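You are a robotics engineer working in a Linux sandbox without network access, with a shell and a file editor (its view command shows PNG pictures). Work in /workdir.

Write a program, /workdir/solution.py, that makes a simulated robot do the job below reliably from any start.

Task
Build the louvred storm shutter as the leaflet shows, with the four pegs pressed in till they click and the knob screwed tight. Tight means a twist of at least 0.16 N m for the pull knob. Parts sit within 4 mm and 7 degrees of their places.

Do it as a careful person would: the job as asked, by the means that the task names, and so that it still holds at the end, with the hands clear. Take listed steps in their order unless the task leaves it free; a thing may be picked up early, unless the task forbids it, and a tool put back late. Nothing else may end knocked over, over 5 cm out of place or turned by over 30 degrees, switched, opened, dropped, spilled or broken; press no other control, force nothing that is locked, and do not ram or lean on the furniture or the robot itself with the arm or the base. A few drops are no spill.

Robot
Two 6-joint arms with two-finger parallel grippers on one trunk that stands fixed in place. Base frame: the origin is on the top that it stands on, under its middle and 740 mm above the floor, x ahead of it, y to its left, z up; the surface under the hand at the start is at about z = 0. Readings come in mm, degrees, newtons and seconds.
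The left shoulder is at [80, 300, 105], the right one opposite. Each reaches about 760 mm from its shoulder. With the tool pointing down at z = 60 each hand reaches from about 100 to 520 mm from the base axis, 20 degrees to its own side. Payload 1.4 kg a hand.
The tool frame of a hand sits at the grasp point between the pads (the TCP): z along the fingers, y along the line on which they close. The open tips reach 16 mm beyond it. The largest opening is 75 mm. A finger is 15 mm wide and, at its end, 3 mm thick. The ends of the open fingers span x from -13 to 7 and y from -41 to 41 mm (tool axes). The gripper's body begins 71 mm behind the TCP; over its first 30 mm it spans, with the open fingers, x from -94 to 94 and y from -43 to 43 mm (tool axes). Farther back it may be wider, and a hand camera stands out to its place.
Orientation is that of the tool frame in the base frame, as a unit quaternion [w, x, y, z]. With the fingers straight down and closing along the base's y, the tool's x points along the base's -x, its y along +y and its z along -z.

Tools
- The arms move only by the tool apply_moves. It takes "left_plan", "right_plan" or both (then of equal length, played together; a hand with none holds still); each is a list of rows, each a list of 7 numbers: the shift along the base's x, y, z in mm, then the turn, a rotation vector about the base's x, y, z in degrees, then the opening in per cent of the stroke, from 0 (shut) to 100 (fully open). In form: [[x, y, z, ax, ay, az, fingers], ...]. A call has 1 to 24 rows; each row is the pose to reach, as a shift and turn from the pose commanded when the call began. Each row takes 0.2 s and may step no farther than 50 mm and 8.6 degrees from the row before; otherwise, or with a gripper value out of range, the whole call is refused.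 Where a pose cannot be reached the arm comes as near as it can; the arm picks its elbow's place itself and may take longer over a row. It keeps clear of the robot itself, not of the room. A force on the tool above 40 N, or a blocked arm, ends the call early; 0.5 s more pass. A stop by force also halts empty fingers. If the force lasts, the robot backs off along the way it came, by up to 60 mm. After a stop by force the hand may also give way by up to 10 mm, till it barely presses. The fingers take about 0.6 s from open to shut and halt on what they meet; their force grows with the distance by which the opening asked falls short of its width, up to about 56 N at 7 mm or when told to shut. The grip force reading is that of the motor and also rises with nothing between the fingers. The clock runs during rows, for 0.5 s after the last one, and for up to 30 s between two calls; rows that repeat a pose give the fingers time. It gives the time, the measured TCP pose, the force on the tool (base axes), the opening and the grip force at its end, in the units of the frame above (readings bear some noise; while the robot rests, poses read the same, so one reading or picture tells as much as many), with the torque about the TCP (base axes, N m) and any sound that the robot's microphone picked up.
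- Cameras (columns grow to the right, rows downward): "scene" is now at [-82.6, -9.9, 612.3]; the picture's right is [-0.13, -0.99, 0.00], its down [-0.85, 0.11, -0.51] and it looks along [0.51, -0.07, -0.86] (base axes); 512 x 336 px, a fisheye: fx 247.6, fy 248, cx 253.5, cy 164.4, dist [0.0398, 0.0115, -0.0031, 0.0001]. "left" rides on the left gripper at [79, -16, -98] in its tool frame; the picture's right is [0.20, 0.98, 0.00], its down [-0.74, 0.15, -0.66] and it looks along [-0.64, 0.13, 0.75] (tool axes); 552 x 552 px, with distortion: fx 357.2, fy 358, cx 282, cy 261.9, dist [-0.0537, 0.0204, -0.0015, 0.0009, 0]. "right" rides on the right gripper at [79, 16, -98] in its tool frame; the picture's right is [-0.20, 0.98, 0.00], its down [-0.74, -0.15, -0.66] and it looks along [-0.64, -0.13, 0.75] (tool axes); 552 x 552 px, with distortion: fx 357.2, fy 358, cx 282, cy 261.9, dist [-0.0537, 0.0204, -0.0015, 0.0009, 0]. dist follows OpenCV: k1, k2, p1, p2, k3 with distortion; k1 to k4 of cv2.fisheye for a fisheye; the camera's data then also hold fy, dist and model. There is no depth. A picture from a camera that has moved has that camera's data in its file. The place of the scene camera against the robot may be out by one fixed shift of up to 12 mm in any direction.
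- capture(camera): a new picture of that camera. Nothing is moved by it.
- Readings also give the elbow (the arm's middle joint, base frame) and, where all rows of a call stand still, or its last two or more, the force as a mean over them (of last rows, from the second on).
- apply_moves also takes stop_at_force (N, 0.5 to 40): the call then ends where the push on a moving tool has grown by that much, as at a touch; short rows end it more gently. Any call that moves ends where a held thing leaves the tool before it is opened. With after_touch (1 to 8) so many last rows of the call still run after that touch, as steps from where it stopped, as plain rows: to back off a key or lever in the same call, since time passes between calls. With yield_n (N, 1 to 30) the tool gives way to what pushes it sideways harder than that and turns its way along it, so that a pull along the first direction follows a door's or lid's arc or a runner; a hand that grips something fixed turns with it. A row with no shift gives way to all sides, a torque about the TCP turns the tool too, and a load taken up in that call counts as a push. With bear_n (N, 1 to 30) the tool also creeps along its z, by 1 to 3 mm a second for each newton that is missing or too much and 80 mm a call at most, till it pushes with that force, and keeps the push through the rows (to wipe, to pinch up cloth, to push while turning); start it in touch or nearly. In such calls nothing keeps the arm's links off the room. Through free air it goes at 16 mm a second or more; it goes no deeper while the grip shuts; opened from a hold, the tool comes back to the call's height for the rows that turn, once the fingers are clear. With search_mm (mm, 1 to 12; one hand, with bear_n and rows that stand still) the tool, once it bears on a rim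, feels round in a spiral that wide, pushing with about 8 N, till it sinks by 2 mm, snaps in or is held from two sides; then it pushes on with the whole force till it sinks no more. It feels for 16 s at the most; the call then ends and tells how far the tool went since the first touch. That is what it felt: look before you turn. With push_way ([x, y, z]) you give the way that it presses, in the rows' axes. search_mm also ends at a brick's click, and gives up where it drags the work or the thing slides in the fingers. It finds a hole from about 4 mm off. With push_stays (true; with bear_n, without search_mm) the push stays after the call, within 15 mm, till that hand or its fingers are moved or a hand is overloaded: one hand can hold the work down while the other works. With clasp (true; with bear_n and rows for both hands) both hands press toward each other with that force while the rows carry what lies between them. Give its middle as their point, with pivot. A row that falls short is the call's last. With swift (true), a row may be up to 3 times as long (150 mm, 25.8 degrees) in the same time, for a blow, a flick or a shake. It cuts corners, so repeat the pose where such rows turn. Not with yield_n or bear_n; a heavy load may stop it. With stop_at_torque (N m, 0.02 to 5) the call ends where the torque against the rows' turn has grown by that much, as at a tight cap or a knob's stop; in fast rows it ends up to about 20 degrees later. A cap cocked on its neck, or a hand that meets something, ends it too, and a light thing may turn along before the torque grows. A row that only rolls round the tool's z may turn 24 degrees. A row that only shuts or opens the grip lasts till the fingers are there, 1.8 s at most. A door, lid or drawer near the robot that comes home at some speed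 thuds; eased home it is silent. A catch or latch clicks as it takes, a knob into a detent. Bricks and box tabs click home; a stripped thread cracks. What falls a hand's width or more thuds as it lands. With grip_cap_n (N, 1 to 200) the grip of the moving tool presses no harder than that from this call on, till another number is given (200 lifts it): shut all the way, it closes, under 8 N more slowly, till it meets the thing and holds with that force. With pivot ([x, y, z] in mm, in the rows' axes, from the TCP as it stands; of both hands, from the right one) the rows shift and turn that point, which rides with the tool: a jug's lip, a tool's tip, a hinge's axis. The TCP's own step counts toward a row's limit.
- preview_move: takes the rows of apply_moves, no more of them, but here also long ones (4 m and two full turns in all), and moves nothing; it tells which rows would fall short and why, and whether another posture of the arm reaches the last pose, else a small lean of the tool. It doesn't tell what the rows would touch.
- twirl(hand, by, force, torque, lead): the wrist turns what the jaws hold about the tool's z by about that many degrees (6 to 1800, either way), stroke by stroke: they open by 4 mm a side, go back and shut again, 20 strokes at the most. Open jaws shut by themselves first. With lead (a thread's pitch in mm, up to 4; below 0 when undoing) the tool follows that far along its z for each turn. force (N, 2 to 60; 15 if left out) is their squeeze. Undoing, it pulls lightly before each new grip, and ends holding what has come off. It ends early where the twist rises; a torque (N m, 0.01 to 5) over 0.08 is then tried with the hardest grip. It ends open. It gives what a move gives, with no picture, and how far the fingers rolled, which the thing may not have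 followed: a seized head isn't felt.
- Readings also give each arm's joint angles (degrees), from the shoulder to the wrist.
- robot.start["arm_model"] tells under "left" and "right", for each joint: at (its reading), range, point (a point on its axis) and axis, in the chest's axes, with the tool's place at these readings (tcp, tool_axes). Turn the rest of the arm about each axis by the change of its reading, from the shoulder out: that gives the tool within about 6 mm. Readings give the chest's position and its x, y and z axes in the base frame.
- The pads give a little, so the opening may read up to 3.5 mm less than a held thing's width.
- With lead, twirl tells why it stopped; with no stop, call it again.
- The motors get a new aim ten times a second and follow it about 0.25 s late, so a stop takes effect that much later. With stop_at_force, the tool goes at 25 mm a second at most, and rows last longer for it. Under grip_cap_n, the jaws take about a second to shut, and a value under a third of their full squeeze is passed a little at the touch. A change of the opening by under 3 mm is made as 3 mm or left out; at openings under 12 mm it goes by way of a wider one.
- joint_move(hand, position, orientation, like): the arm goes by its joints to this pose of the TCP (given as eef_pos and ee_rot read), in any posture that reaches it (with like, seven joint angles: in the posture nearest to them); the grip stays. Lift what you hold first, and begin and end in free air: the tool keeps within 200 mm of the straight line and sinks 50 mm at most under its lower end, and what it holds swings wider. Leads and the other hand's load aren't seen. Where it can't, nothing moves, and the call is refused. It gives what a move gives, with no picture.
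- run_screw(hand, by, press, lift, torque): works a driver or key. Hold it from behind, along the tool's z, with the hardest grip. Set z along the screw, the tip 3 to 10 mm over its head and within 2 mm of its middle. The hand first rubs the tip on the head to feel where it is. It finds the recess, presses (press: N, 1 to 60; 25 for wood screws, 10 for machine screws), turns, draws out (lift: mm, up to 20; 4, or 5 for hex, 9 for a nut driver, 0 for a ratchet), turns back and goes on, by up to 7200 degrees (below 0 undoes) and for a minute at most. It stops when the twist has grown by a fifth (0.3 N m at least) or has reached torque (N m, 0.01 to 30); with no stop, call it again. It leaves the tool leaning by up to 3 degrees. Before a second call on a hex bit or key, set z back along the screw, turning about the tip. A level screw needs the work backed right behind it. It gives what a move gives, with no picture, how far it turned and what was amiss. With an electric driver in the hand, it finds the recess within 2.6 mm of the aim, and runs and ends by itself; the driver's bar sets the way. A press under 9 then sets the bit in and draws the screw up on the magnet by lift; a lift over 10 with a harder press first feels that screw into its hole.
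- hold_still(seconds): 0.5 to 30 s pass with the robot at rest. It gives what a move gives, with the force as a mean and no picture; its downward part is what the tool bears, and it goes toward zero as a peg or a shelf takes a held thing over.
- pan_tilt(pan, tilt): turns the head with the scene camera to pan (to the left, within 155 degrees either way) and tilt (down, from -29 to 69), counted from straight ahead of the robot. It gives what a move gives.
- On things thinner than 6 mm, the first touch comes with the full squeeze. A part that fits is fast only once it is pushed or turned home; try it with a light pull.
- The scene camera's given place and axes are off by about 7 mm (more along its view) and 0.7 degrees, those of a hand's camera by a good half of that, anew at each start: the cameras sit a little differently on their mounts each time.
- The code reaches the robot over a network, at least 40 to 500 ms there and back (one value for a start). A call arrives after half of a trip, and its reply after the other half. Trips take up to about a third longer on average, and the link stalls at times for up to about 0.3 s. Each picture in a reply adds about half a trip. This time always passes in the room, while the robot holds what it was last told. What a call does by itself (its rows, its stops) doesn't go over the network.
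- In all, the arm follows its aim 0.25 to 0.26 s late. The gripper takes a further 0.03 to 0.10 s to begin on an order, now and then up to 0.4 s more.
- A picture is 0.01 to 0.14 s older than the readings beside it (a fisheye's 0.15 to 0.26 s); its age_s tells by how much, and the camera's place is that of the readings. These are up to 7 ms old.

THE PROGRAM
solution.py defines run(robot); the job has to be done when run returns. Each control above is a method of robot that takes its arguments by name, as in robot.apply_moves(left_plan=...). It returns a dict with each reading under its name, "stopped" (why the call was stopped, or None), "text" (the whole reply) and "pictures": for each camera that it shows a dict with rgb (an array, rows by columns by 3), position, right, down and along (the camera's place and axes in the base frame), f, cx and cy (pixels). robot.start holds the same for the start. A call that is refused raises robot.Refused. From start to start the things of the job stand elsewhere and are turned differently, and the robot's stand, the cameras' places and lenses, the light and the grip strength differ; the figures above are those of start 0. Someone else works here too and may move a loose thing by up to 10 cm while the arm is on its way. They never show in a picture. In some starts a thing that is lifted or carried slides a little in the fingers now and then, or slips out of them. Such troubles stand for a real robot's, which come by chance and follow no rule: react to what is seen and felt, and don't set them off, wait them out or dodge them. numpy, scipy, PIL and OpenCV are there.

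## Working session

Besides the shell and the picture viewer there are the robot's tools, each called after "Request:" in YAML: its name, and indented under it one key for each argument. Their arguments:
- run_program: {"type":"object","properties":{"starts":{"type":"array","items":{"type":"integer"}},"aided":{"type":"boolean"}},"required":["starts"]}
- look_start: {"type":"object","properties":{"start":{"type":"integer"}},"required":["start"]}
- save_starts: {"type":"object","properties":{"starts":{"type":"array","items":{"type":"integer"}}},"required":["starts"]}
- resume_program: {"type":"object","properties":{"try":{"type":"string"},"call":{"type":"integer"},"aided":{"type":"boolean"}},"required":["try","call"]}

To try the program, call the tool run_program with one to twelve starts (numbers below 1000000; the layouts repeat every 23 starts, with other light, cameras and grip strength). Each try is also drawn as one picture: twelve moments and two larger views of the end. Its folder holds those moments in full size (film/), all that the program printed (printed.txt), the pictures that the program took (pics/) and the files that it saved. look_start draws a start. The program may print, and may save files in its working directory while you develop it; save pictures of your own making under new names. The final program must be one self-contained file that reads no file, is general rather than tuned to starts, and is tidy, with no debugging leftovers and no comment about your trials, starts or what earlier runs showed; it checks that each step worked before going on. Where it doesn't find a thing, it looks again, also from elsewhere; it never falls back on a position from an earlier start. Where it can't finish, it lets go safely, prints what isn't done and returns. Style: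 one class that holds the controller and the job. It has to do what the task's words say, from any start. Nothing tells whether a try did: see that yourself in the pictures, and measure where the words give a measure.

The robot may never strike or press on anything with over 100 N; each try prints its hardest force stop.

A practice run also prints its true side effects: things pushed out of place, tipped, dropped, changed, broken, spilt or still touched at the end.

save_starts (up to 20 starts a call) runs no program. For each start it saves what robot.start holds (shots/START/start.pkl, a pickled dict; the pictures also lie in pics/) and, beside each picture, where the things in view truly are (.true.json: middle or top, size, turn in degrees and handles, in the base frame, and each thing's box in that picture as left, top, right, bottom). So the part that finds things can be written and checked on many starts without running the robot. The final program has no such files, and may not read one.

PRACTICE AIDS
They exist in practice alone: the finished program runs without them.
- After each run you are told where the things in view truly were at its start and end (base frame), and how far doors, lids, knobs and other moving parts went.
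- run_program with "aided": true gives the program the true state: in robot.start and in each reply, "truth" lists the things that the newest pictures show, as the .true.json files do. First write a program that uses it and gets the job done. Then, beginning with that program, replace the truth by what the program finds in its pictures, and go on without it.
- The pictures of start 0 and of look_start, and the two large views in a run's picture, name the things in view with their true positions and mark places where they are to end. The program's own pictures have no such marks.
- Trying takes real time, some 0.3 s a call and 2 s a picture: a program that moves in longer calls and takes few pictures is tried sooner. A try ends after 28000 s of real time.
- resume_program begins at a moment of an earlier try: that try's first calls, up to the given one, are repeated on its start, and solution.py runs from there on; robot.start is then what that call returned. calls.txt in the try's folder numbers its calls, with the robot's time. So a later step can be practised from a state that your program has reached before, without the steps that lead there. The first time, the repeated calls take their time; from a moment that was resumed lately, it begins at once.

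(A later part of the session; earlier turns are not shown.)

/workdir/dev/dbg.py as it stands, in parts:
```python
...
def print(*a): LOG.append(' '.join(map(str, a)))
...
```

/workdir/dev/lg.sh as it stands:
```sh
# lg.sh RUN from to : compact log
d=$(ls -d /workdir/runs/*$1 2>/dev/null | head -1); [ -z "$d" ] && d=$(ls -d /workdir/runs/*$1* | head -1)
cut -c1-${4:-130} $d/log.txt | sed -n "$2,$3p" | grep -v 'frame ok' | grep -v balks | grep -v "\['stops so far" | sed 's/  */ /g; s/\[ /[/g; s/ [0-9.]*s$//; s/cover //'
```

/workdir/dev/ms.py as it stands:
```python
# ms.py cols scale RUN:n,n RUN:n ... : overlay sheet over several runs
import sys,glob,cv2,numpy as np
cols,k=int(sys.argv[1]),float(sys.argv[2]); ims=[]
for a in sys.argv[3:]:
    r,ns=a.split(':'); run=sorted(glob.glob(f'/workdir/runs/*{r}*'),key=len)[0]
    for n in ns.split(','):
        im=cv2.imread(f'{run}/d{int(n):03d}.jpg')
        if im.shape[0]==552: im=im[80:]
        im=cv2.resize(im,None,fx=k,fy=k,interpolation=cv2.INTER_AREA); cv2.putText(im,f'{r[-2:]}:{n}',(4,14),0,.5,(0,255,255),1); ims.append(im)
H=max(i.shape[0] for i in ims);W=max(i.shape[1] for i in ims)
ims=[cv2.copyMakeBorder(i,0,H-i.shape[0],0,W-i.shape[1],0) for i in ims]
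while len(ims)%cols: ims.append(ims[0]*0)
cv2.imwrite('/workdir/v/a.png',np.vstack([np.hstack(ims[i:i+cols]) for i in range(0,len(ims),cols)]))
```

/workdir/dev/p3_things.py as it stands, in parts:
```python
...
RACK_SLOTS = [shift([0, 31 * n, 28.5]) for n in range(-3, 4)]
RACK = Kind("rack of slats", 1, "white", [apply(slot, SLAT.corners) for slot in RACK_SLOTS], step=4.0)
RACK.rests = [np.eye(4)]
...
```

View /workdir/v/a.png

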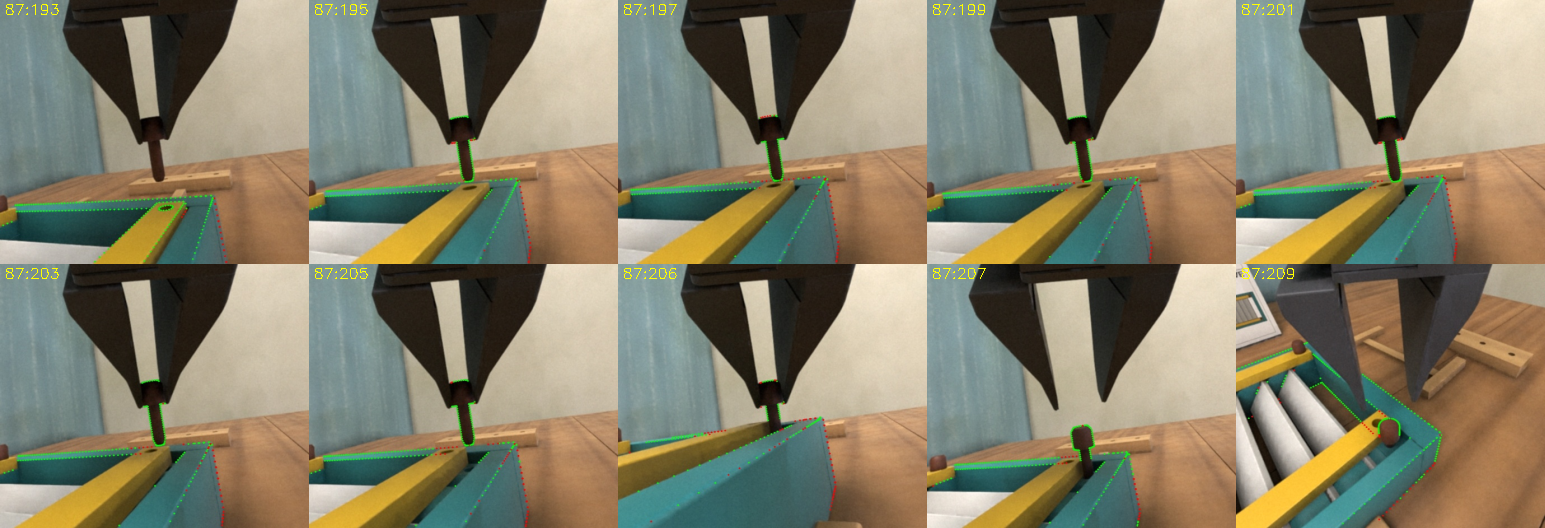

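```bash
cd /workdir/dev; cat > t51.py <<'E'
import sys,glob,re,numpy as np,collections
S=collections.defaultdict(list)
for r in sys.argv[1:]:
  for d in sorted(glob.glob(f'/workdir/runs/{r}_start*')):
    seat=g=None; ph=False
    for l in open(d+'/log.txt'):
        if re.match(r'(peg \d|knob|slat|cover)',l): seat=l[:5]; ph=False
        m=re.search(r'plan .*?([LR]\d+)>@[^@]*$',l)
        if m: g=m[1]
        if l.startswith('  offset ['): ph=True
        if 'in hole' in l: ph=False
        if ph and 'lowered' in l:
            v=np.array(re.findall(r'-?[\d.]+',l),float)
            if v[2]>7.5: S[g[1:]].append(np.hypot(*v[:2]))
for g in sorted(S): print(g,len(S[g]),np.round(np.percentile(S[g],[10,50,90]),1))
E
python t51.py 039 041 036 037; sh lg.sh 041_start86 40 260 125 | grep -v ' miss \|lowered' | head -120
```

```text
0 17 [2.9 4.2 5.6]
1 25 [1.9 3.7 5. ]
2 51 [1.1 2.3 3.8]
3 2 [1.8 1.9 2. ]
4 3 [0.7 1.  1.5]
 #18 l slat ok n195 0.94/1.0 x1 d [5.9 -7.3 13.3 -1.2 -1.5 0. ]
 look_at [407. 211. 20.] slat
 #19 l frame NO n0 0.00/0.0 x3 d [0. 0. 0. 0. 0. 0.]
 #19 l slat ok n77 1.00/1.0 x1 d [3.9 -3.3 3.7 0.4 0.2 -0.1]
 plan @[411. 208.]>R1>@[321. -108.] t177
 #20 r slat ok n179 0.94/0.8 x1 d [-0.4 -5.4 0.1 -1.5 -1.3 0.4]
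 #21 r slat ok n197 0.92/0.9 x1 d [-0.6 -0.2 -0.4 -0.3 -0.1 0. ]
 #22 r slat* ok n110 0.90/0.7 x1 d [0.9 0.5 -1.3 -0.1 0.2 -0.3]
 plan @[409. 205.]>Rh>@[321. -108.] t199
 TEXT 202.9 ['stopped in row 9 (right hand): the held thing left the tool; the commanded pose is now the measured one']
SETBACK the right arm was stopped: stopped in row 9 (right hand): the held thing left the tool; the commanded pose is now the
 forget slat [423. 38. 155.]
slat 2 t203 call109
 look_at [423. 38. 10.] None
 #23 l slat ok n41 0.55/0.2 x50 d [-5.3 11.2 -1.1 -0.7 -0.6 -4.7]
 look_at [460. 138. 8.] slat
 #24 l slat ok n66 0.99/0.2 x5 d [-3.3 4.1 -4.1 0. 0.3 0.2]
SETBACK no hand can bring a slat to its seat
slat 2 t256 call121
 look_at [456. 142. 4.] slat
 #25 l frame NO n0 0.00/0.0 x2 d [0. 0. 0. 0. 0. 0.]
 #25 l slat NO n53 0.47/0.1 x46 d [-6.1 -14.4 1.3 0.3 -0.5 -1.5]
 forget slat [456. 142. 4.]
 #25 l slat NO n16 0.07/0.0 x4 d [0.6 -0.9 0.2 0.2 0.2 0.1]
 #25 l slat NO n0 0.00/0.0 x4 d [0. 0. 0. 0. 0. 0.]
 #25 l slat NO n3 0.03/0.0 x4 d [-0.3 0.4 0.1 -0.1 -0.1 -0. ]
 look_at [389. 237. 21.] slat
 #26 l frame NO n0 0.00/0.0 x3 d [0. 0. 0. 0. 0. 0.]
 #26 l slat ok n77 1.00/1.0 x1 d [3.5 -7.5 5. 0.5 0.5 -0.9]
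 #26 l slat NO n0 0.00/0.0 x4 d [0. 0. 0. 0. 0. 0.]
 #26 l slat ok n102 0.89/0.8 x2 d [2.9 -7.6 3. -0.8 -0.6 -0.9]
 plan @[427. 181.]>R1>@[321. -108.] t302
 #27 r slat ok n63 0.90/1.0 x1 d [1.2 -3.9 1.5 -0.6 0. 0. ]
 #28 r slat ok n106 0.85/0.9 x1 d [-0.9 -0.3 -1.4 -0.3 -0. 0. ]
 #29 r slat* ok n112 0.92/0.8 x1 d [1.3 0.8 -0.5 0.3 -0.4 -0.2]
 plan @[429. 175.]>Rh>@[321. -108.] t356
 #30 r slat* ok n105 0.86/0.7 x1 d [0.3 0.2 0. 0.2 0.1 0.2]
 #31 r slat* ok n88 0.90/0.9 x1 d [0.4 -0. 0.3 0.1 -0.3 -0. ]
 now [1.25 -20.24 23.2 0.23 -0.37 -0.06] [30.24 31.34]
 #32 r slat ok n104 0.69/0.0 x3 d [-0. -0.5 0.8 1.6 -0.1 -0.1]
 seated [-0. 0.14 0.94 1.61 -0.15 0.06]
slat 3 t378 call162
 look_at [371. 262. 21.] slat
 #33 l frame NO n22 1.00/0.0 x2 d [0.1 -0.2 0.5 -0.1 0. 0. ]
 #33 l slat ok n164 0.99/0.9 x1 d [-7.6 15.4 4.8 -0.2 -1.2 -1.4]
 look_at [353. 287. 22.] slat
 #34 l frame NO n0 0.00/0.0 x3 d [0. 0. 0. 0. 0. 0.]
 #34 l slat ok n76 1.00/1.0 x1 d [5.8 -4.9 2.5 0.5 0.3 -1.8]
 plan @[448. 152.]>R2>@[321. -142.] t396
 #35 r slat ok n136 0.88/0.6 x40 d [-5.3 -4.9 1.4 0.3 0. -1.3]
 #36 r slat ok n170 0.83/0.6 x1 d [-0.7 0.2 -1.4 -0.5 -0.3 0.1]
 #37 r slat* ok n98 0.98/1.0 x6 d [4.9 3.6 -2.3 1. -1.2 0. ]
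 plan @[448. 150.]>Rh>@[321. -142.] t417
 #38 r slat* ok n82 0.82/0.7 x1 d [0.4 0.3 -0.4 -0.1 0. -0.1]
 #39 r slat* ok n64 0.80/0.8 x5 d [-0.3 0.1 -0.1 -0. -0.5 -0.3]
 now [1.32 -21.1 24.88 0.38 -1. -0.39] [30.88 34.37]
 #40 r slat ok n105 0.77/0.0 x3 d [0. -0.4 0.6 1.9 -0.2 -0.1]
 seated [-0. 0.07 0.74 1.88 -0.17 0.06]
slat 4 t440 call201
 plan @[431. 179.]>R1>@[321. -176.] t440
 #41 r slat NO n10 0.06/0.1 x4 d [-0.1 -0.2 -0.7 -0. 0.1 -0. ]
 #41 r slat ok n81 0.55/0.2 x56 d [6.3 0.1 -4.7 13.8 7.9 1.4]
SETBACK the slat is not where it was
slat 4 t444 call208
 look_at [424. 68. 9.] slat
 #42 l frame NO n52 0.44/0.0 x2 d [0.3 2. -3.8 0.5 -0. 0. ]
 #42 l slat NO n61 0.29/0.1 x7 d [-1.7 1.8 0.1 -0. 0. -0.2]
 forget slat [424. 68. 9.]
 #42 l slat NO n0 0.00/0.0 x4 d [0. 0. 0. 0. 0. 0.]
 #42 l slat NO n0 0.00/0.0 x4 d [0. 0. 0. -0. -0. -0.]
 #42 l slat NO n1 0.01/0.0 x4 d [-0.1 0.1 0. -0. -0. -0. ]
 #42 l slat NO n33 0.20/0.0 x4 d [-0.3 0.4 0.2 -0.1 -0.1 -0. ]
 #42 l slat NO n31 0.45/0.6 x43 d [-12. -6.8 0.8 0.4 0.1 0.2]
 plan @[392. 229.]>R1>@[321. -176.] t484
 #43 r slat NO n0 0.00/0.0 x4 d [0. 0. 0. 0. -0. 0.]
 #43 r slat ok n144 0.83/0.3 x40 d [-26.1 13. 12.3 -0.7 0.1 1.1]
 #43 r slat ok n98 0.84/0.0 x6 d [21.5 11.7 -23.1 -0.2 0.4 1. ]
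SETBACK the slat is not where it was
slat 4 t558 call224
 look_at [358. 209. 30.] slat
 #44 l slat ok n137 0.96/0.7 x46 d [40.3 17.7 3.1 2.9 1.5 0.2]
 plan @[398. 227.]>L19>R5>@[321. -176.] t573
 #45 l slat NO n46 0.26/0.1 x4 d [0.8 -0.2 0.5 0. -0.1 -0.1]
SETBACK the slat is not where it was
slat 4 t584 call237
 look_at [398. 227. 33.] slat
 #46 l frame NO n0 0.00/0.0 x2 d [0. 0. 0. 0. 0. 0.]
 #46 l slat NO n82 0.54/0.5 x46 d [-6.8 8.1 -2.3 0.3 -0.2 -0.3]
 forget slat [398. 227. 33.]
 #46 l slat NO n12 0.07/0.0 x3 d [-0.5 0.7 -0.8 -0.2 -0.1 -0. ]
 #46 l slat NO n0 0.00/0.0 x3 d [0. 0. 0. 0. 0. 0.]
 #46 l slat NO n0 0.00/0.0 x3 d [0. 0. 0. 0. 0. 0.]
 #46 l slat NO n1 0.01/0.1 x3 d [0.2 0. 0. -0. -0. 0. ]
 #46 l slat NO n14 0.08/0.0 x4 d [-0.9 1.3 -0.3 0.4 0.3 0.1]
 plan @[401. 238.]>L18>R4>@[321. -176.] t618
 #47 l slat ok n144 0.81/0.3 x40 d [-4.3 4.8 4.7 1.2 0.8 0.1]
 #48 l slat ok n142 0.80/0.2 x42 d [0.5 -1. 4. 1. 0.4 -0. ]
 closed to 28.2
SETBACK the left hand missed the slat
slat 4 t663 call255
 look_at [397. 241. 35.] slat
 #49 l frame NO n0 0.00/0.0 x2 d [0. 0. 0. 0. 0. 0.]
 #49 l slat ok n211 0.92/0.4 x40 d [-3.7 -0.1 -12.6 -0.2 -0.7 -0.4]
 #49 l slat NO n0 0.00/0.0 x3 d [0. 0. 0. 0. 0. 0.]
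 #49 l slat NO n0 0.00/0.0 x3 d [0. 0. 0. 0. 0. 0.]
 #49 l slat NO n0 0.00/0.0 x3 d [0. 0. 0. 0. 0. 0.]
 #49 l slat NO n0 0.00/0.0 x4 d [0. 0. 0. 0. 0. 0.]
 #49 l slat NO n20 0.11/0.0 x3 d [0.4 -0.5 -0.1 0.2 0.1 0.1]
 plan @[394. 241.]>L18>R4>@[321. -176.] t668
 #50 l slat ok n127 0.71/0.1 x43 d [1.4 -1.8 -3.2 -1.1 -0.2 0. ]
 #51 l slat NO n73 0.41/0.2 x42 d [17.5 8.8 0.7 -0.2 -0.2 0.1]
 #51 l slat ok n99 0.71/0.1 x56 d [11.5 -1.1 -12.2 -0.4 -0. 0.8]
SETBACK the slat is not where it was
slat 4 t721 call268
 plan @[351. 210.]>L18>R4>@[321. -176.] t721
 #52 l slat ok n102 0.57/0.1 x43 d [0.3 -0.6 -3.7 -0.5 -0.5 -0.4]
 #53 l slat ok n100 0.56/0.0 x42 d [-0.1 0.9 2. 0.6 0.3 0.1]
 closed to 27.2
SETBACK the left hand missed the slat
slat 4 t736 call281
```

```bash
cd /workdir/dev; python ms.py 5 0.56 041_start86:18,23,25,33,41,42,44,46,49,57; sh lg.sh 041_start86 20 40 125 | grep -v ' miss \|lowered'
```

```text
 plan @[464. 129.]>Rh>@[321. -74.] t131
 #14 r slat* ok n87 0.95/0.9 x1 d [0.2 -0.1 0.1 0.1 -0.2 -0.1]
 #15 r slat* ok n69 0.99/0.9 x1 d [-0.2 0.1 -0.1 0.1 0.1 0.1]
 now [1.91 -20.35 23.74 -0.07 -0.45 -0.12] [30.55 32.01]
 #16 r slat ok n113 0.83/0.0 x1 d [-0. -0.3 0.6 1.8 -0.2 -0. ]
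 seated [-0. 0.12 0.64 1.8 -0.2 0.14]
slat 2 t155 call78
 look_at [443. 161. 20.] slat
 #17 l slat ok n211 0.94/0.9 x1 d [5.4 -8.7 8.1 -1.4 -0.8 -0.3]
 look_at [425. 186. 20.] slat
```

View /workdir/v/a.png

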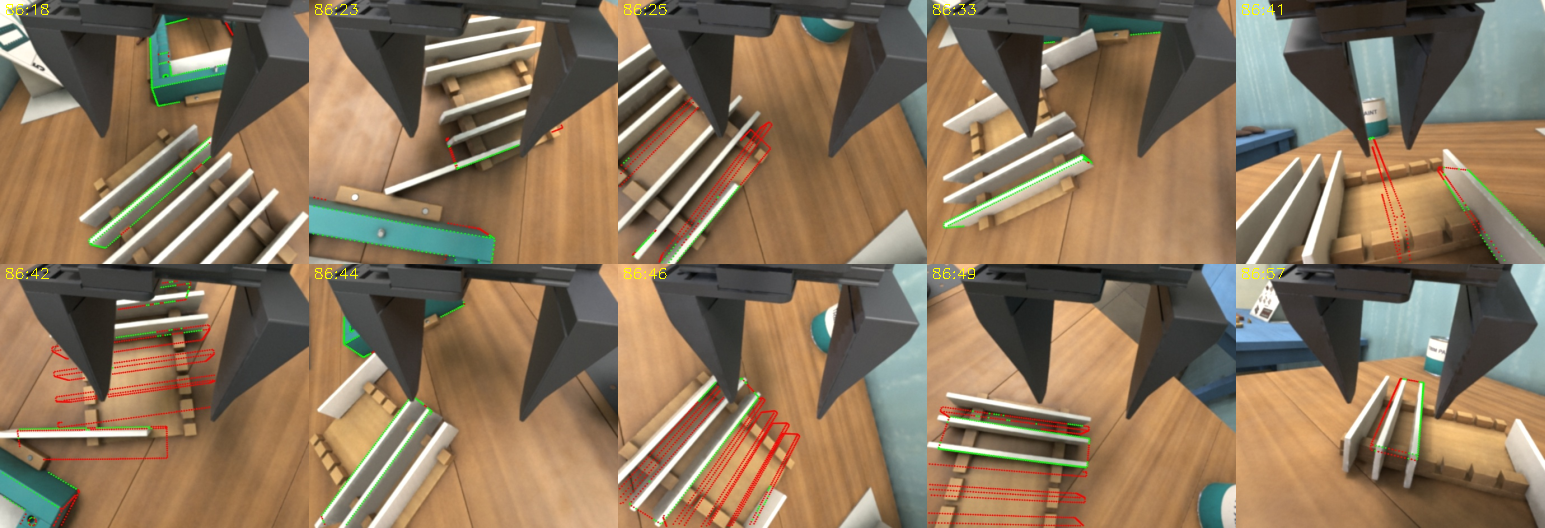

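```bash
cd /workdir/dev; sed -n 1,20p ../runs/041_start86/log.txt | cut -c1-150 | sed 's/  */ /g'; sed -n '/^class Thing/,$p' p4_arm.py | sed -n 1,45p; grep -n "class Thing" -A32 p[123]*.py | cut -d- -f3- | head -40; for d in ../runs/041_start* ../runs/039_start*; do grep -h "rack of slats" $d/log.txt | grep '#' | cut -c1-100 | sed 's/  */ /g;s/rack of slats//' | tr '\n' ';'; grep -m2 -A1 'look_at.*slat$' $d/log.txt | grep -o 'look_at.*\]' | head -1; done
```

```text
 survey [('?', [604.0, -247.0]), ('frame', [321.0, -169.0]), ('cover strip', [342.0, -420.0]), ('cover strip', [292.0, -498.0]), ('peg', [484.0, -576
 #2 l frame NO n251 0.32/0.4 x17 d [-1.2 5.7 -3.5 1.8 -1.1 -2.8] 6.1s
 #3 l frame ok n544 0.66/0.7 x17 d [-5.4 11.3 0.2 1.2 -3. -4.8] 6.2s
 #4 l frame ok n573 0.83/0.9 x1 d [-1. 0.4 -3.4 0.4 0.3 -0.5] 0.2s
 #5 l frame ok n596 0.95/0.9 x1 d [ 0.1 0.9 -0.4 0. 0.4 0.1] 0.2s
 #6 r frame ok n564 0.93/0.9 x1 d [-8. 15.3 4.4 1.3 0.1 -0.3] 0.2s
 #7 r frame ok n552 0.85/0.8 x1 d [-0. -2.8 -2.2 -0.1 -0.4 -0.2] 0.2s
 #8 r frame ok n733 0.88/0.9 x1 d [0.5 2. 0.6 0.6 0. 0. ] 0.2s
slat 1 t96 call37
 look_at [410. 202. 40.] rack of slats
 #9 l frame NO n0 0.00/0.0 x3 d [0. 0. 0. 0. 0. 0.] 0.0s
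 #9 l rack of slats ok n953 0.95/0.8 x1 d [ -5.4 12. -10.7 0.8 0.9 -0.5] 0.1s
 look_at [461. 136. 19.] slat
 #10 l frame NO n0 0.00/0.0 x3 d [0. 0. 0. 0. 0. 0.] 0.0s
 #10 l slat ok n220 0.97/1.0 x1 d [ 2.6 -0.1 -1.3 0.1 -0.3 -0.1] 0.1s
 plan @[464. 136.]>R2>@[321. -74.] t106 0.0s
 #11 r slat ok n208 0.87/0.9 x1 d [ 7.4 -6.9 8.9 -0.1 -0.2 0.5] 0.1s
 #12 r slat ok n184 0.91/0.9 x1 d [ 0. -0.6 0.7 -0.1 0. -0.1] 0.0s
 #13 r slat* ok n91 0.98/1.0 x1 d [ 0.4 0.2 1.4 0.5 -0.3 -0.1] 0.1s
 plan @[464. 129.]>Rh>@[321. -74.] t131 0.0s
class Thing:
    """Something on the bench: its shape, where it is taken to be, and whether a hand's camera saw it there."""

    def __init__(self, shape, pose):
        self.shape, self.pose, self.score = shape, pose, 0.0
        self.sure = self.shaky = False

    def lowest(self):
        return apply(self.pose, self.shape.corners)[:, 2].min()

    def bounds(self):
        return apply(self.pose, self.shape.boxes.reshape(-1, 3))

    def doubt(self, mm):
        """The covariance of its pose if its points may be off by about so much, but not off the bench."""
        squares = self.shape.corners ** 2
        levers = np.sqrt((squares.sum(1)[:, None] - squares).max(0))
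        doubt = spread(self.pose, mm, np.minimum(np.degrees(0.6 * mm / levers), 12 if self.shape.round else 3))
        if self.lowest() < 1.5 and self.shape.round:
            doubt[2, 2] = 0.1
        return doubt

    def ground(self):
        """Lifts each end that seems sunk into the bench."""
        heights = apply(self.pose, self.shape.corners)[:, 2]
        ahead, behind = (min(heights[self.shape.corners[:, 0] * s > 0].min(), 0) for s in (1, -1))
        tilt = cross(self.pose[:3, 0], Z) * math.degrees((behind - ahead) / (2 * self.shape.radius))
        self.pose = nudged(self.pose, np.append(np.zeros(3), tilt))
        self.pose[2, 3] -= min(self.lowest(), 0)


class Arm:
    """An arm's readings, command and load, with running estimates of its friction and of its errors.

    The errors are the state of a Kalman filter, six numbers each: joint offsets, a share of them that
    changes with posture, the joints' give under gravity, the step of the base and the step of the tool.
    """
    SPREADS = np.array([[1.5] * 6, [0.12] * 6, [0.01, 0.08, 0.08, 0.25, 0.3, 0.1], [10, 10, 5, 1, 1, 1],
                        [1, 1, 1, 0.3, 0.3, 0.3]])
    FRICTION = np.array([0.46, 0.45, 1.0, 1.45, 1.25, 1.0])
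    SAG = np.array([0, -0.17, -0.17, 0, 0, 0])
    STIFFNESS = np.array([80.0, 80.0, 80.0, 10.0, 10.0, 10.0])
    BACKLASH = np.array([0.18, 0.06, 0.04, 0.06, 0.08, 0.06])

    def __init__(self, hand):
 #8 l  ok n809 0.96/1.0 x1 d [ 2.7 2.2 1.4 0.8 -0.2 -1.2] 0.1s;look_at [323. 378.  28.]
 #8 l  ok n773 0.87/0.9 x1 d [ 0.5 4.1 0.8 -0.1 -0.1 1.2] 0.2s;look_at [222.  53.  29.]
 #8 l  ok n994 0.95/0.8 x1 d [-6.1 7.9 -2. 0.7 0.5 -0.2] 0.2s;look_at [288. 349.  26.]
 #9 l  ok n953 0.95/0.8 x1 d [ -5.4 12. -10.7 0.8 0.9 -0.5] 0.1s;look_at [461. 136.  19.]
 #8 l  ok n829 0.95/0.9 x1 d [ 5.5 1.3 0.5 0.1 0.1 -1.4] 0.2s;look_at [221.  -8.  28.]
 #8 l  ok n867 0.96/0.9 x1 d [ 0.5 1.1 -0.7 0.3 0.6 1. ] 0.1s;look_at [201. -28.  27.]
 #8 l  ok n857 0.95/0.9 x1 d [-11. 1.3 -0.7 0.7 -0.1 0.1] 0.2s;look_at [289. 303.  28.]
 #8 l  ok n825 0.87/0.9 x1 d [1. 1.3 1.1 0. 0.1 1.1] 0.2s;look_at [138.  10.  30.]
 #8 l  ok n877 0.95/0.9 x1 d [-0.3 5. -1.4 0.3 0.1 -0.2] 0.1s;look_at [423. 230.  27.]
 #8 l  ok n1006 0.96/1.0 x1 d [ 3.9 2.4 0.1 -0.1 -0.2 0.6] 0.1s;look_at [354.   3.  29.]
 #8 l  ok n857 0.92/0.8 x1 d [ 4.4 3.3 1. -0. 0.1 0.1] 0.1s;look_at [321.  24.  29.]
 #8 l  ok n793 0.89/0.9 x1 d [-0.2 1.5 -0.7 0.2 -0.1 -1.5] 0.1s;look_at [206.  28.  28.]
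 #8 l  ok n784 0.91/0.8 x1 d [-1.9 0.1 -0.2 0.1 -0.2 -0.9] 0.1s;look_at [273. 180.  28.]
 #8 r  ok n789 0.84/1.0 x1 d [-2.8 -1.1 0.4 0.1 0.4 -1.1] 0.2s;look_at [151. -92.  29.]
 #8 l  ok n969 0.94/0.8 x1 d [-4.7 1.1 -4.8 0.3 0.6 0.3] 0.2s;look_at [363.  18.  25.]
 #8 l  ok n1009 0.96/1.0 x1 d [ 1.3 0.9 -2.5 0.3 -0.3 -0.8] 0.2s;look_at [441.  12.  26.]
 #8 l  ok n827 0.92/0.9 x1 d [-2.6 0. -1.2 0.1 -0. -0.1] 0.2s;look_at [345. 119.  27.]
 #8 l  ok n830 0.97/1.0 x1 d [ 2.9 3.4 1.6 0.6 -0.1 -0.8] 0.2s;look_at [328. 378.  29.]
 #8 l  ok n961 0.95/0.9 x1 d [ 3.8 8.2 -1.1 0.3 -0.1 -0.5] 0.2s;look_at [408. 301.  27.]
 #8 l  ok n864 0.92/0.7 x1 d [-1.2 2.2 2.4 0.6 -0. -1.4] 0.1s;look_at [230. 540.  30.]
 #8 l  ok n813 0.94/0.9 x1 d [ 0.6 3. -0.2 0.1 0. 0.7] 0.2s;look_at [303. -79.  28.]
 #8 l  ok n900 0.95/0.9 x1 d [ 0.4 2.8 -0.6 0.5 -0.2 -0.5] 0.1s;look_at [422. 311.  27.]
 #8 l  ok n854 0.91/0.9 x1 d [ 1.5 1.4 0.2 -0. 0.2 0.7] 0.2s;look_at [245. 106.  29.]
 #8 l  ok n971 0.95/0.8 x1 d [-1.6 -0.5 -3.3 0.2 0.3 -1. ] 0.2s;look_at [261. -15.  26.]
```

```bash
cd /workdir/dev; for d in ../runs/041_start* ../runs/039_start* ../runs/037_start*; do echo -n "${d##*start}: "; awk '/^slat 1/{exit} /frame (ok|NO)/{printf "%s%s%s ", $2, ($4=="ok"?"":"!"), substr($6,2,3)}' $d/log.txt; echo; done | paste - - | column -t -s$'\t'; sh lg.sh 041_start87 84 205 125 | grep -v ' miss \|lowered' | head -70
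```

```text
 #29 r slat* ok n72 0.75/0.5 x44 d [10. -0.4 0.3 -0.2 -0.2 -0.2]
 #30 r slat* ok n70 0.73/0.5 x44 d [0.5 0.2 -0.1 -0.1 -0.2 -0.2]
 #31 r slat* NO n70 0.80/0.4 x44 d [-9.2 0.9 -1.2 -0. 0.1 0.1]
 #31 r slat* NO n69 0.83/0.2 x56 d [-11.4 1.1 -1.6 -0. 0.2 0.2]
 #31 r slat* ok n65 0.68/0.3 x44 d [-0.3 0.2 -0.2 -0. 0.1 0.1]
 #32 r slat* ok n71 0.73/0.3 x44 d [-0.2 0.1 -0.1 -0. 0.2 0.1]
 #33 r slat* ok n74 0.77/0.5 x44 d [-0.1 -0.1 0. 0. -0.2 -0.2]
SETBACK the slat does not line up
slat 3 t310 call197
 plan @[318. -317.]>Rh>@[316. -246.] t310
 #34 r slat* NO n68 0.81/0.2 x44 d [-10.1 0.5 -0.3 0.1 0.4 0.3]
 #34 r slat* NO n72 0.76/0.5 x56 d [-7.2 -0.2 0.5 0.3 0.6 0.5]
 #34 r slat* ok n68 0.71/0.4 x44 d [-0.6 0.2 -0.2 0. 0. 0. ]
 #35 r slat* NO n66 0.77/0.2 x44 d [-9.1 0.5 -0.5 0.1 0.1 -0. ]
 #35 r slat* NO n69 0.73/0.4 x56 d [-6.3 -0.1 0.2 0.1 -0. -0. ]
 #35 r slat* ok n63 0.66/0.3 x44 d [-0.1 -0.2 0.2 0.1 -0.1 -0.1]
 #36 r slat* ok n74 0.78/0.3 x44 d [-0.4 -0.4 0.5 0.4 0.2 0.2]
 now [-16.41 -11.32 34.17 3.46 5.28 -1.6 ] [39.06 28.17]
 #37 r slat* NO n75 0.80/0.4 x44 d [-5.8 0.1 0. -0.1 0.2 0.2]
 #37 r slat* NO n68 0.72/0.3 x56 d [-6.3 0.3 -0.2 -0.1 0.4 0.3]
 #37 r slat* ok n65 0.68/0.3 x44 d [0.1 0.1 -0.1 -0.2 -0.1 -0. ]
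 #38 r slat* ok n69 0.73/0.4 x44 d [-0.1 0.5 -0.6 -0.2 0.2 0.1]
 #39 r slat* NO n77 0.81/0.3 x44 d [-6.4 -0.2 1.1 0.4 0.3 0.2]
 #39 r slat* ok n78 0.82/0.4 x47 d [-1.1 -1.3 1.7 0.4 -0.6 -0.5]
 now [-15.77 -12.83 35.95 3.46 4.07 -2.36] [38.96 32.92]
 #40 r slat NO n17 0.13/0.0 x3 d [0. 0. -0. -0. 0. 0.1]
 #41 r slat NO n73 0.39/0.0 x4 d [0. -7. 1.5 2.3 0.6 1.2]
 #42 r slat NO n19 0.14/0.0 x5 d [0.1 0.5 -0.2 -0.1 0. 0.1]
 #43 r slat NO n66 0.37/0.1 x7 d [1. -6.3 1.9 1. 0.5 2.8]
 forget slat [316. -239. 24.]
SETBACK the slat is not in its seat
slat 3 t390 call236
 look_at [316. -239. 10.] None
 #44 r slat ok n86 0.81/1.0 x1 d [4.5 0.7 17.8 0.4 -0. 3. ]
SETBACK no hand can bring a slat to its seat
slat 3 t393 call239
 look_at [279. -242. 27.] slat
 #45 r slat ok n100 0.78/1.0 x7 d [2.7 0.3 -9.4 0.2 0.9 -0.2]
SETBACK no hand can bring a slat to its seat
slat 3 t413 call244
 look_at [282. -242. 17.] slat
 #46 r slat ok n91 0.79/0.9 x7 d [-1.1 -1.2 7. 0.2 1. 1.8]
SETBACK no hand can bring a slat to its seat
slat 3 t417 call247
 look_at [281. -243. 24.] slat
 #47 r slat ok n100 0.79/0.9 x10 d [4.8 5.9 -6.8 -2.1 3.6 -3.3]
SETBACK no hand can bring a slat to its seat
slat 3 t422 call250
 look_at [286. -237. 17.] slat
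 #48 r slat ok n101 0.75/0.9 x7 d [4.7 -6.3 -1. 1.9 2.6 2. ]
SETBACK no hand can bring a slat to its seat
slat 3 t428 call253
 look_at [291. -243. 16.] slat
 #49 r slat ok n120 1.00/1.0 x4 d [-3.2 1.6 14.3 -0.4 4.3 -0.4]
 plan @[287. -242.]>R19>L5>R4>@[316. -246.] t435
 #50 r slat ok n138 0.99/1.0 x1 d [0.2 -0.7 -0.5 -0.2 0.5 -0.1]
 #51 r slat ok n142 0.99/1.0 x1 d [0.5 0.4 0.2 0.3 -0.1 0. ]
 #52 r slat* ok n137 0.91/0.7 x1 d [0.3 -0.2 0.6 -0.2 -0.1 -0.1]
 plan @[283. -244.]>Rh>@[388. 70.]>L20>R4>@[316. -246.] t454
 #53 r slat* ok n151 1.00/1.0 x1 d [-0.1 -0.1 0. -0.1 0. 0. ]
 #54 r slat ok n175 0.97/0.9 x1 d [0.5 -0.1 -1.6 0.5 0.2 0. ]
 plan @[389. 69.]>L20>R4>@[316. -246.] t468
 #55 l slat ok n162 1.00/1.0 x1 d [-1.2 -0.4 -1.4 -0.2 0.4 0. ]
 #56 l slat NO n21 0.12/0.0 x3 d [-0.5 0.2 -0.1 0. 0. -0. ]
 #56 l slat ok n126 0.98/1.0 x1 d [0.1 1. -0.1 -0.3 0.1 -0.3]
SETBACK the slat is not where it was
slat 3 t486 call301
 plan @[342. 35.]>R19>@[422. 44.]>L19>R4>@[316. -246.] t486bash: column: command not found
```

```bash
cd /workdir/dev; for d in ../runs/041_start* ../runs/039_start*; do echo -n "${d##*start}: "; awk '/^slat 1/{exit} /frame (ok|NO)/{printf "%s%s%s ", $2, ($4=="ok"?"":"!"), substr($6,3,2)}' $d/log.txt; echo; done | paste - - ; sh lg.sh 041_start87 70 100 125 | grep -v 'lowered' | head -24; python ms.py 5 0.56 041_start87:26,28,29,31,36,39,40,44,45,49
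```

```text
100: l97 l96 l91 r85 r91 r93 	84: l88 l97 l91 r89 r90 r92 
85: l98 l91 l95 r98 r93 r88 	86: l!32 l66 l83 l95 r93 r85 r88 
87: l97 l91 l96 r91 r93 r94 	88: l99 l96 l97 r91 r92 r86 
89: l97 l93 l91 r81 r88 r93 	90: l95 l86 l93 r89 r90 r88 
91: l94 l93 l91 r89 r90 r88 	94: l99 l95 l97 r93 r90 r90 
96: l97 l88 l97 r90 r94 r93 	97: l99 l89 l97 r92 r93 r95 
69: l95 l94 l89 r96 r95 r91 	70: l92 l93 l94 r92 r91 r93 
72: l98 l93 l94 r91 r93 r92 	75: l99 l96 l97 r87 r87 r88 
76: l97 l95 l93 r94 r86 r94 	77: l97 l95 l91 r86 r92 r91 
78: l95 l93 l94 r99 r98 r95 	79: l88 l85 l92 r98 r95 r96 
80: l98 l89 l96 r94 r96 r96 	81: l97 l94 l90 r93 r94 r92 
82: l91 l91 l93 r96 r91 r95 	83: l99 l96 l98 r92 r93 r91 
 plan @[222. 54.]>R11>@[316. -246.] t194
 #25 r slat ok n182 0.94/0.8 x1 d [-1. -0.4 1.3 0.4 0.2 -0.3]
 #26 r slat ok n185 0.93/0.7 x1 d [-0.2 0.7 0.3 0.1 0. -0.1]
 #27 r slat* ok n76 1.00/0.0 x5 d [-0. 0.3 -1.6 -0.1 0.2 -0.1]
 plan @[222. 53.]>Rh>@[316. -246.] t225
 #28 r slat* ok n67 0.79/0.4 x5 d [8.5 -0.6 0.6 0.1 -0.2 -0.1]
 miss 9.3 [-8.33 2.95 -2.19 -0.33 -0.09 -0.15]
 #29 r slat* ok n72 0.75/0.5 x44 d [10. -0.4 0.3 -0.2 -0.2 -0.2]
 miss 10.9 [-10.47 1.67 0.57 0.55 0.35 0.37]
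 #30 r slat* ok n70 0.73/0.5 x44 d [0.5 0.2 -0.1 -0.1 -0.2 -0.2]
 miss 11.5 [-9.54 1.4 -0.67 0.14 2.61 0.37]
 #31 r slat* NO n70 0.80/0.4 x44 d [-9.2 0.9 -1.2 -0. 0.1 0.1]
 #31 r slat* NO n69 0.83/0.2 x56 d [-11.4 1.1 -1.6 -0. 0.2 0.2]
 #31 r slat* ok n65 0.68/0.3 x44 d [-0.3 0.2 -0.2 -0. 0.1 0.1]
 miss 12.6 [-9.88 2.4 1.32 0.61 2.41 0. ]
 #32 r slat* ok n71 0.73/0.3 x44 d [-0.2 0.1 -0.1 -0. 0.2 0.1]
 miss 12.5 [-9.78 2.72 1.12 0.67 2.42 -0.16]
 #33 r slat* ok n74 0.77/0.5 x44 d [-0.1 -0.1 0. 0. -0.2 -0.2]
 miss 13.2 [-9.71 3.64 1.5 0.82 2.74 0.28]
```

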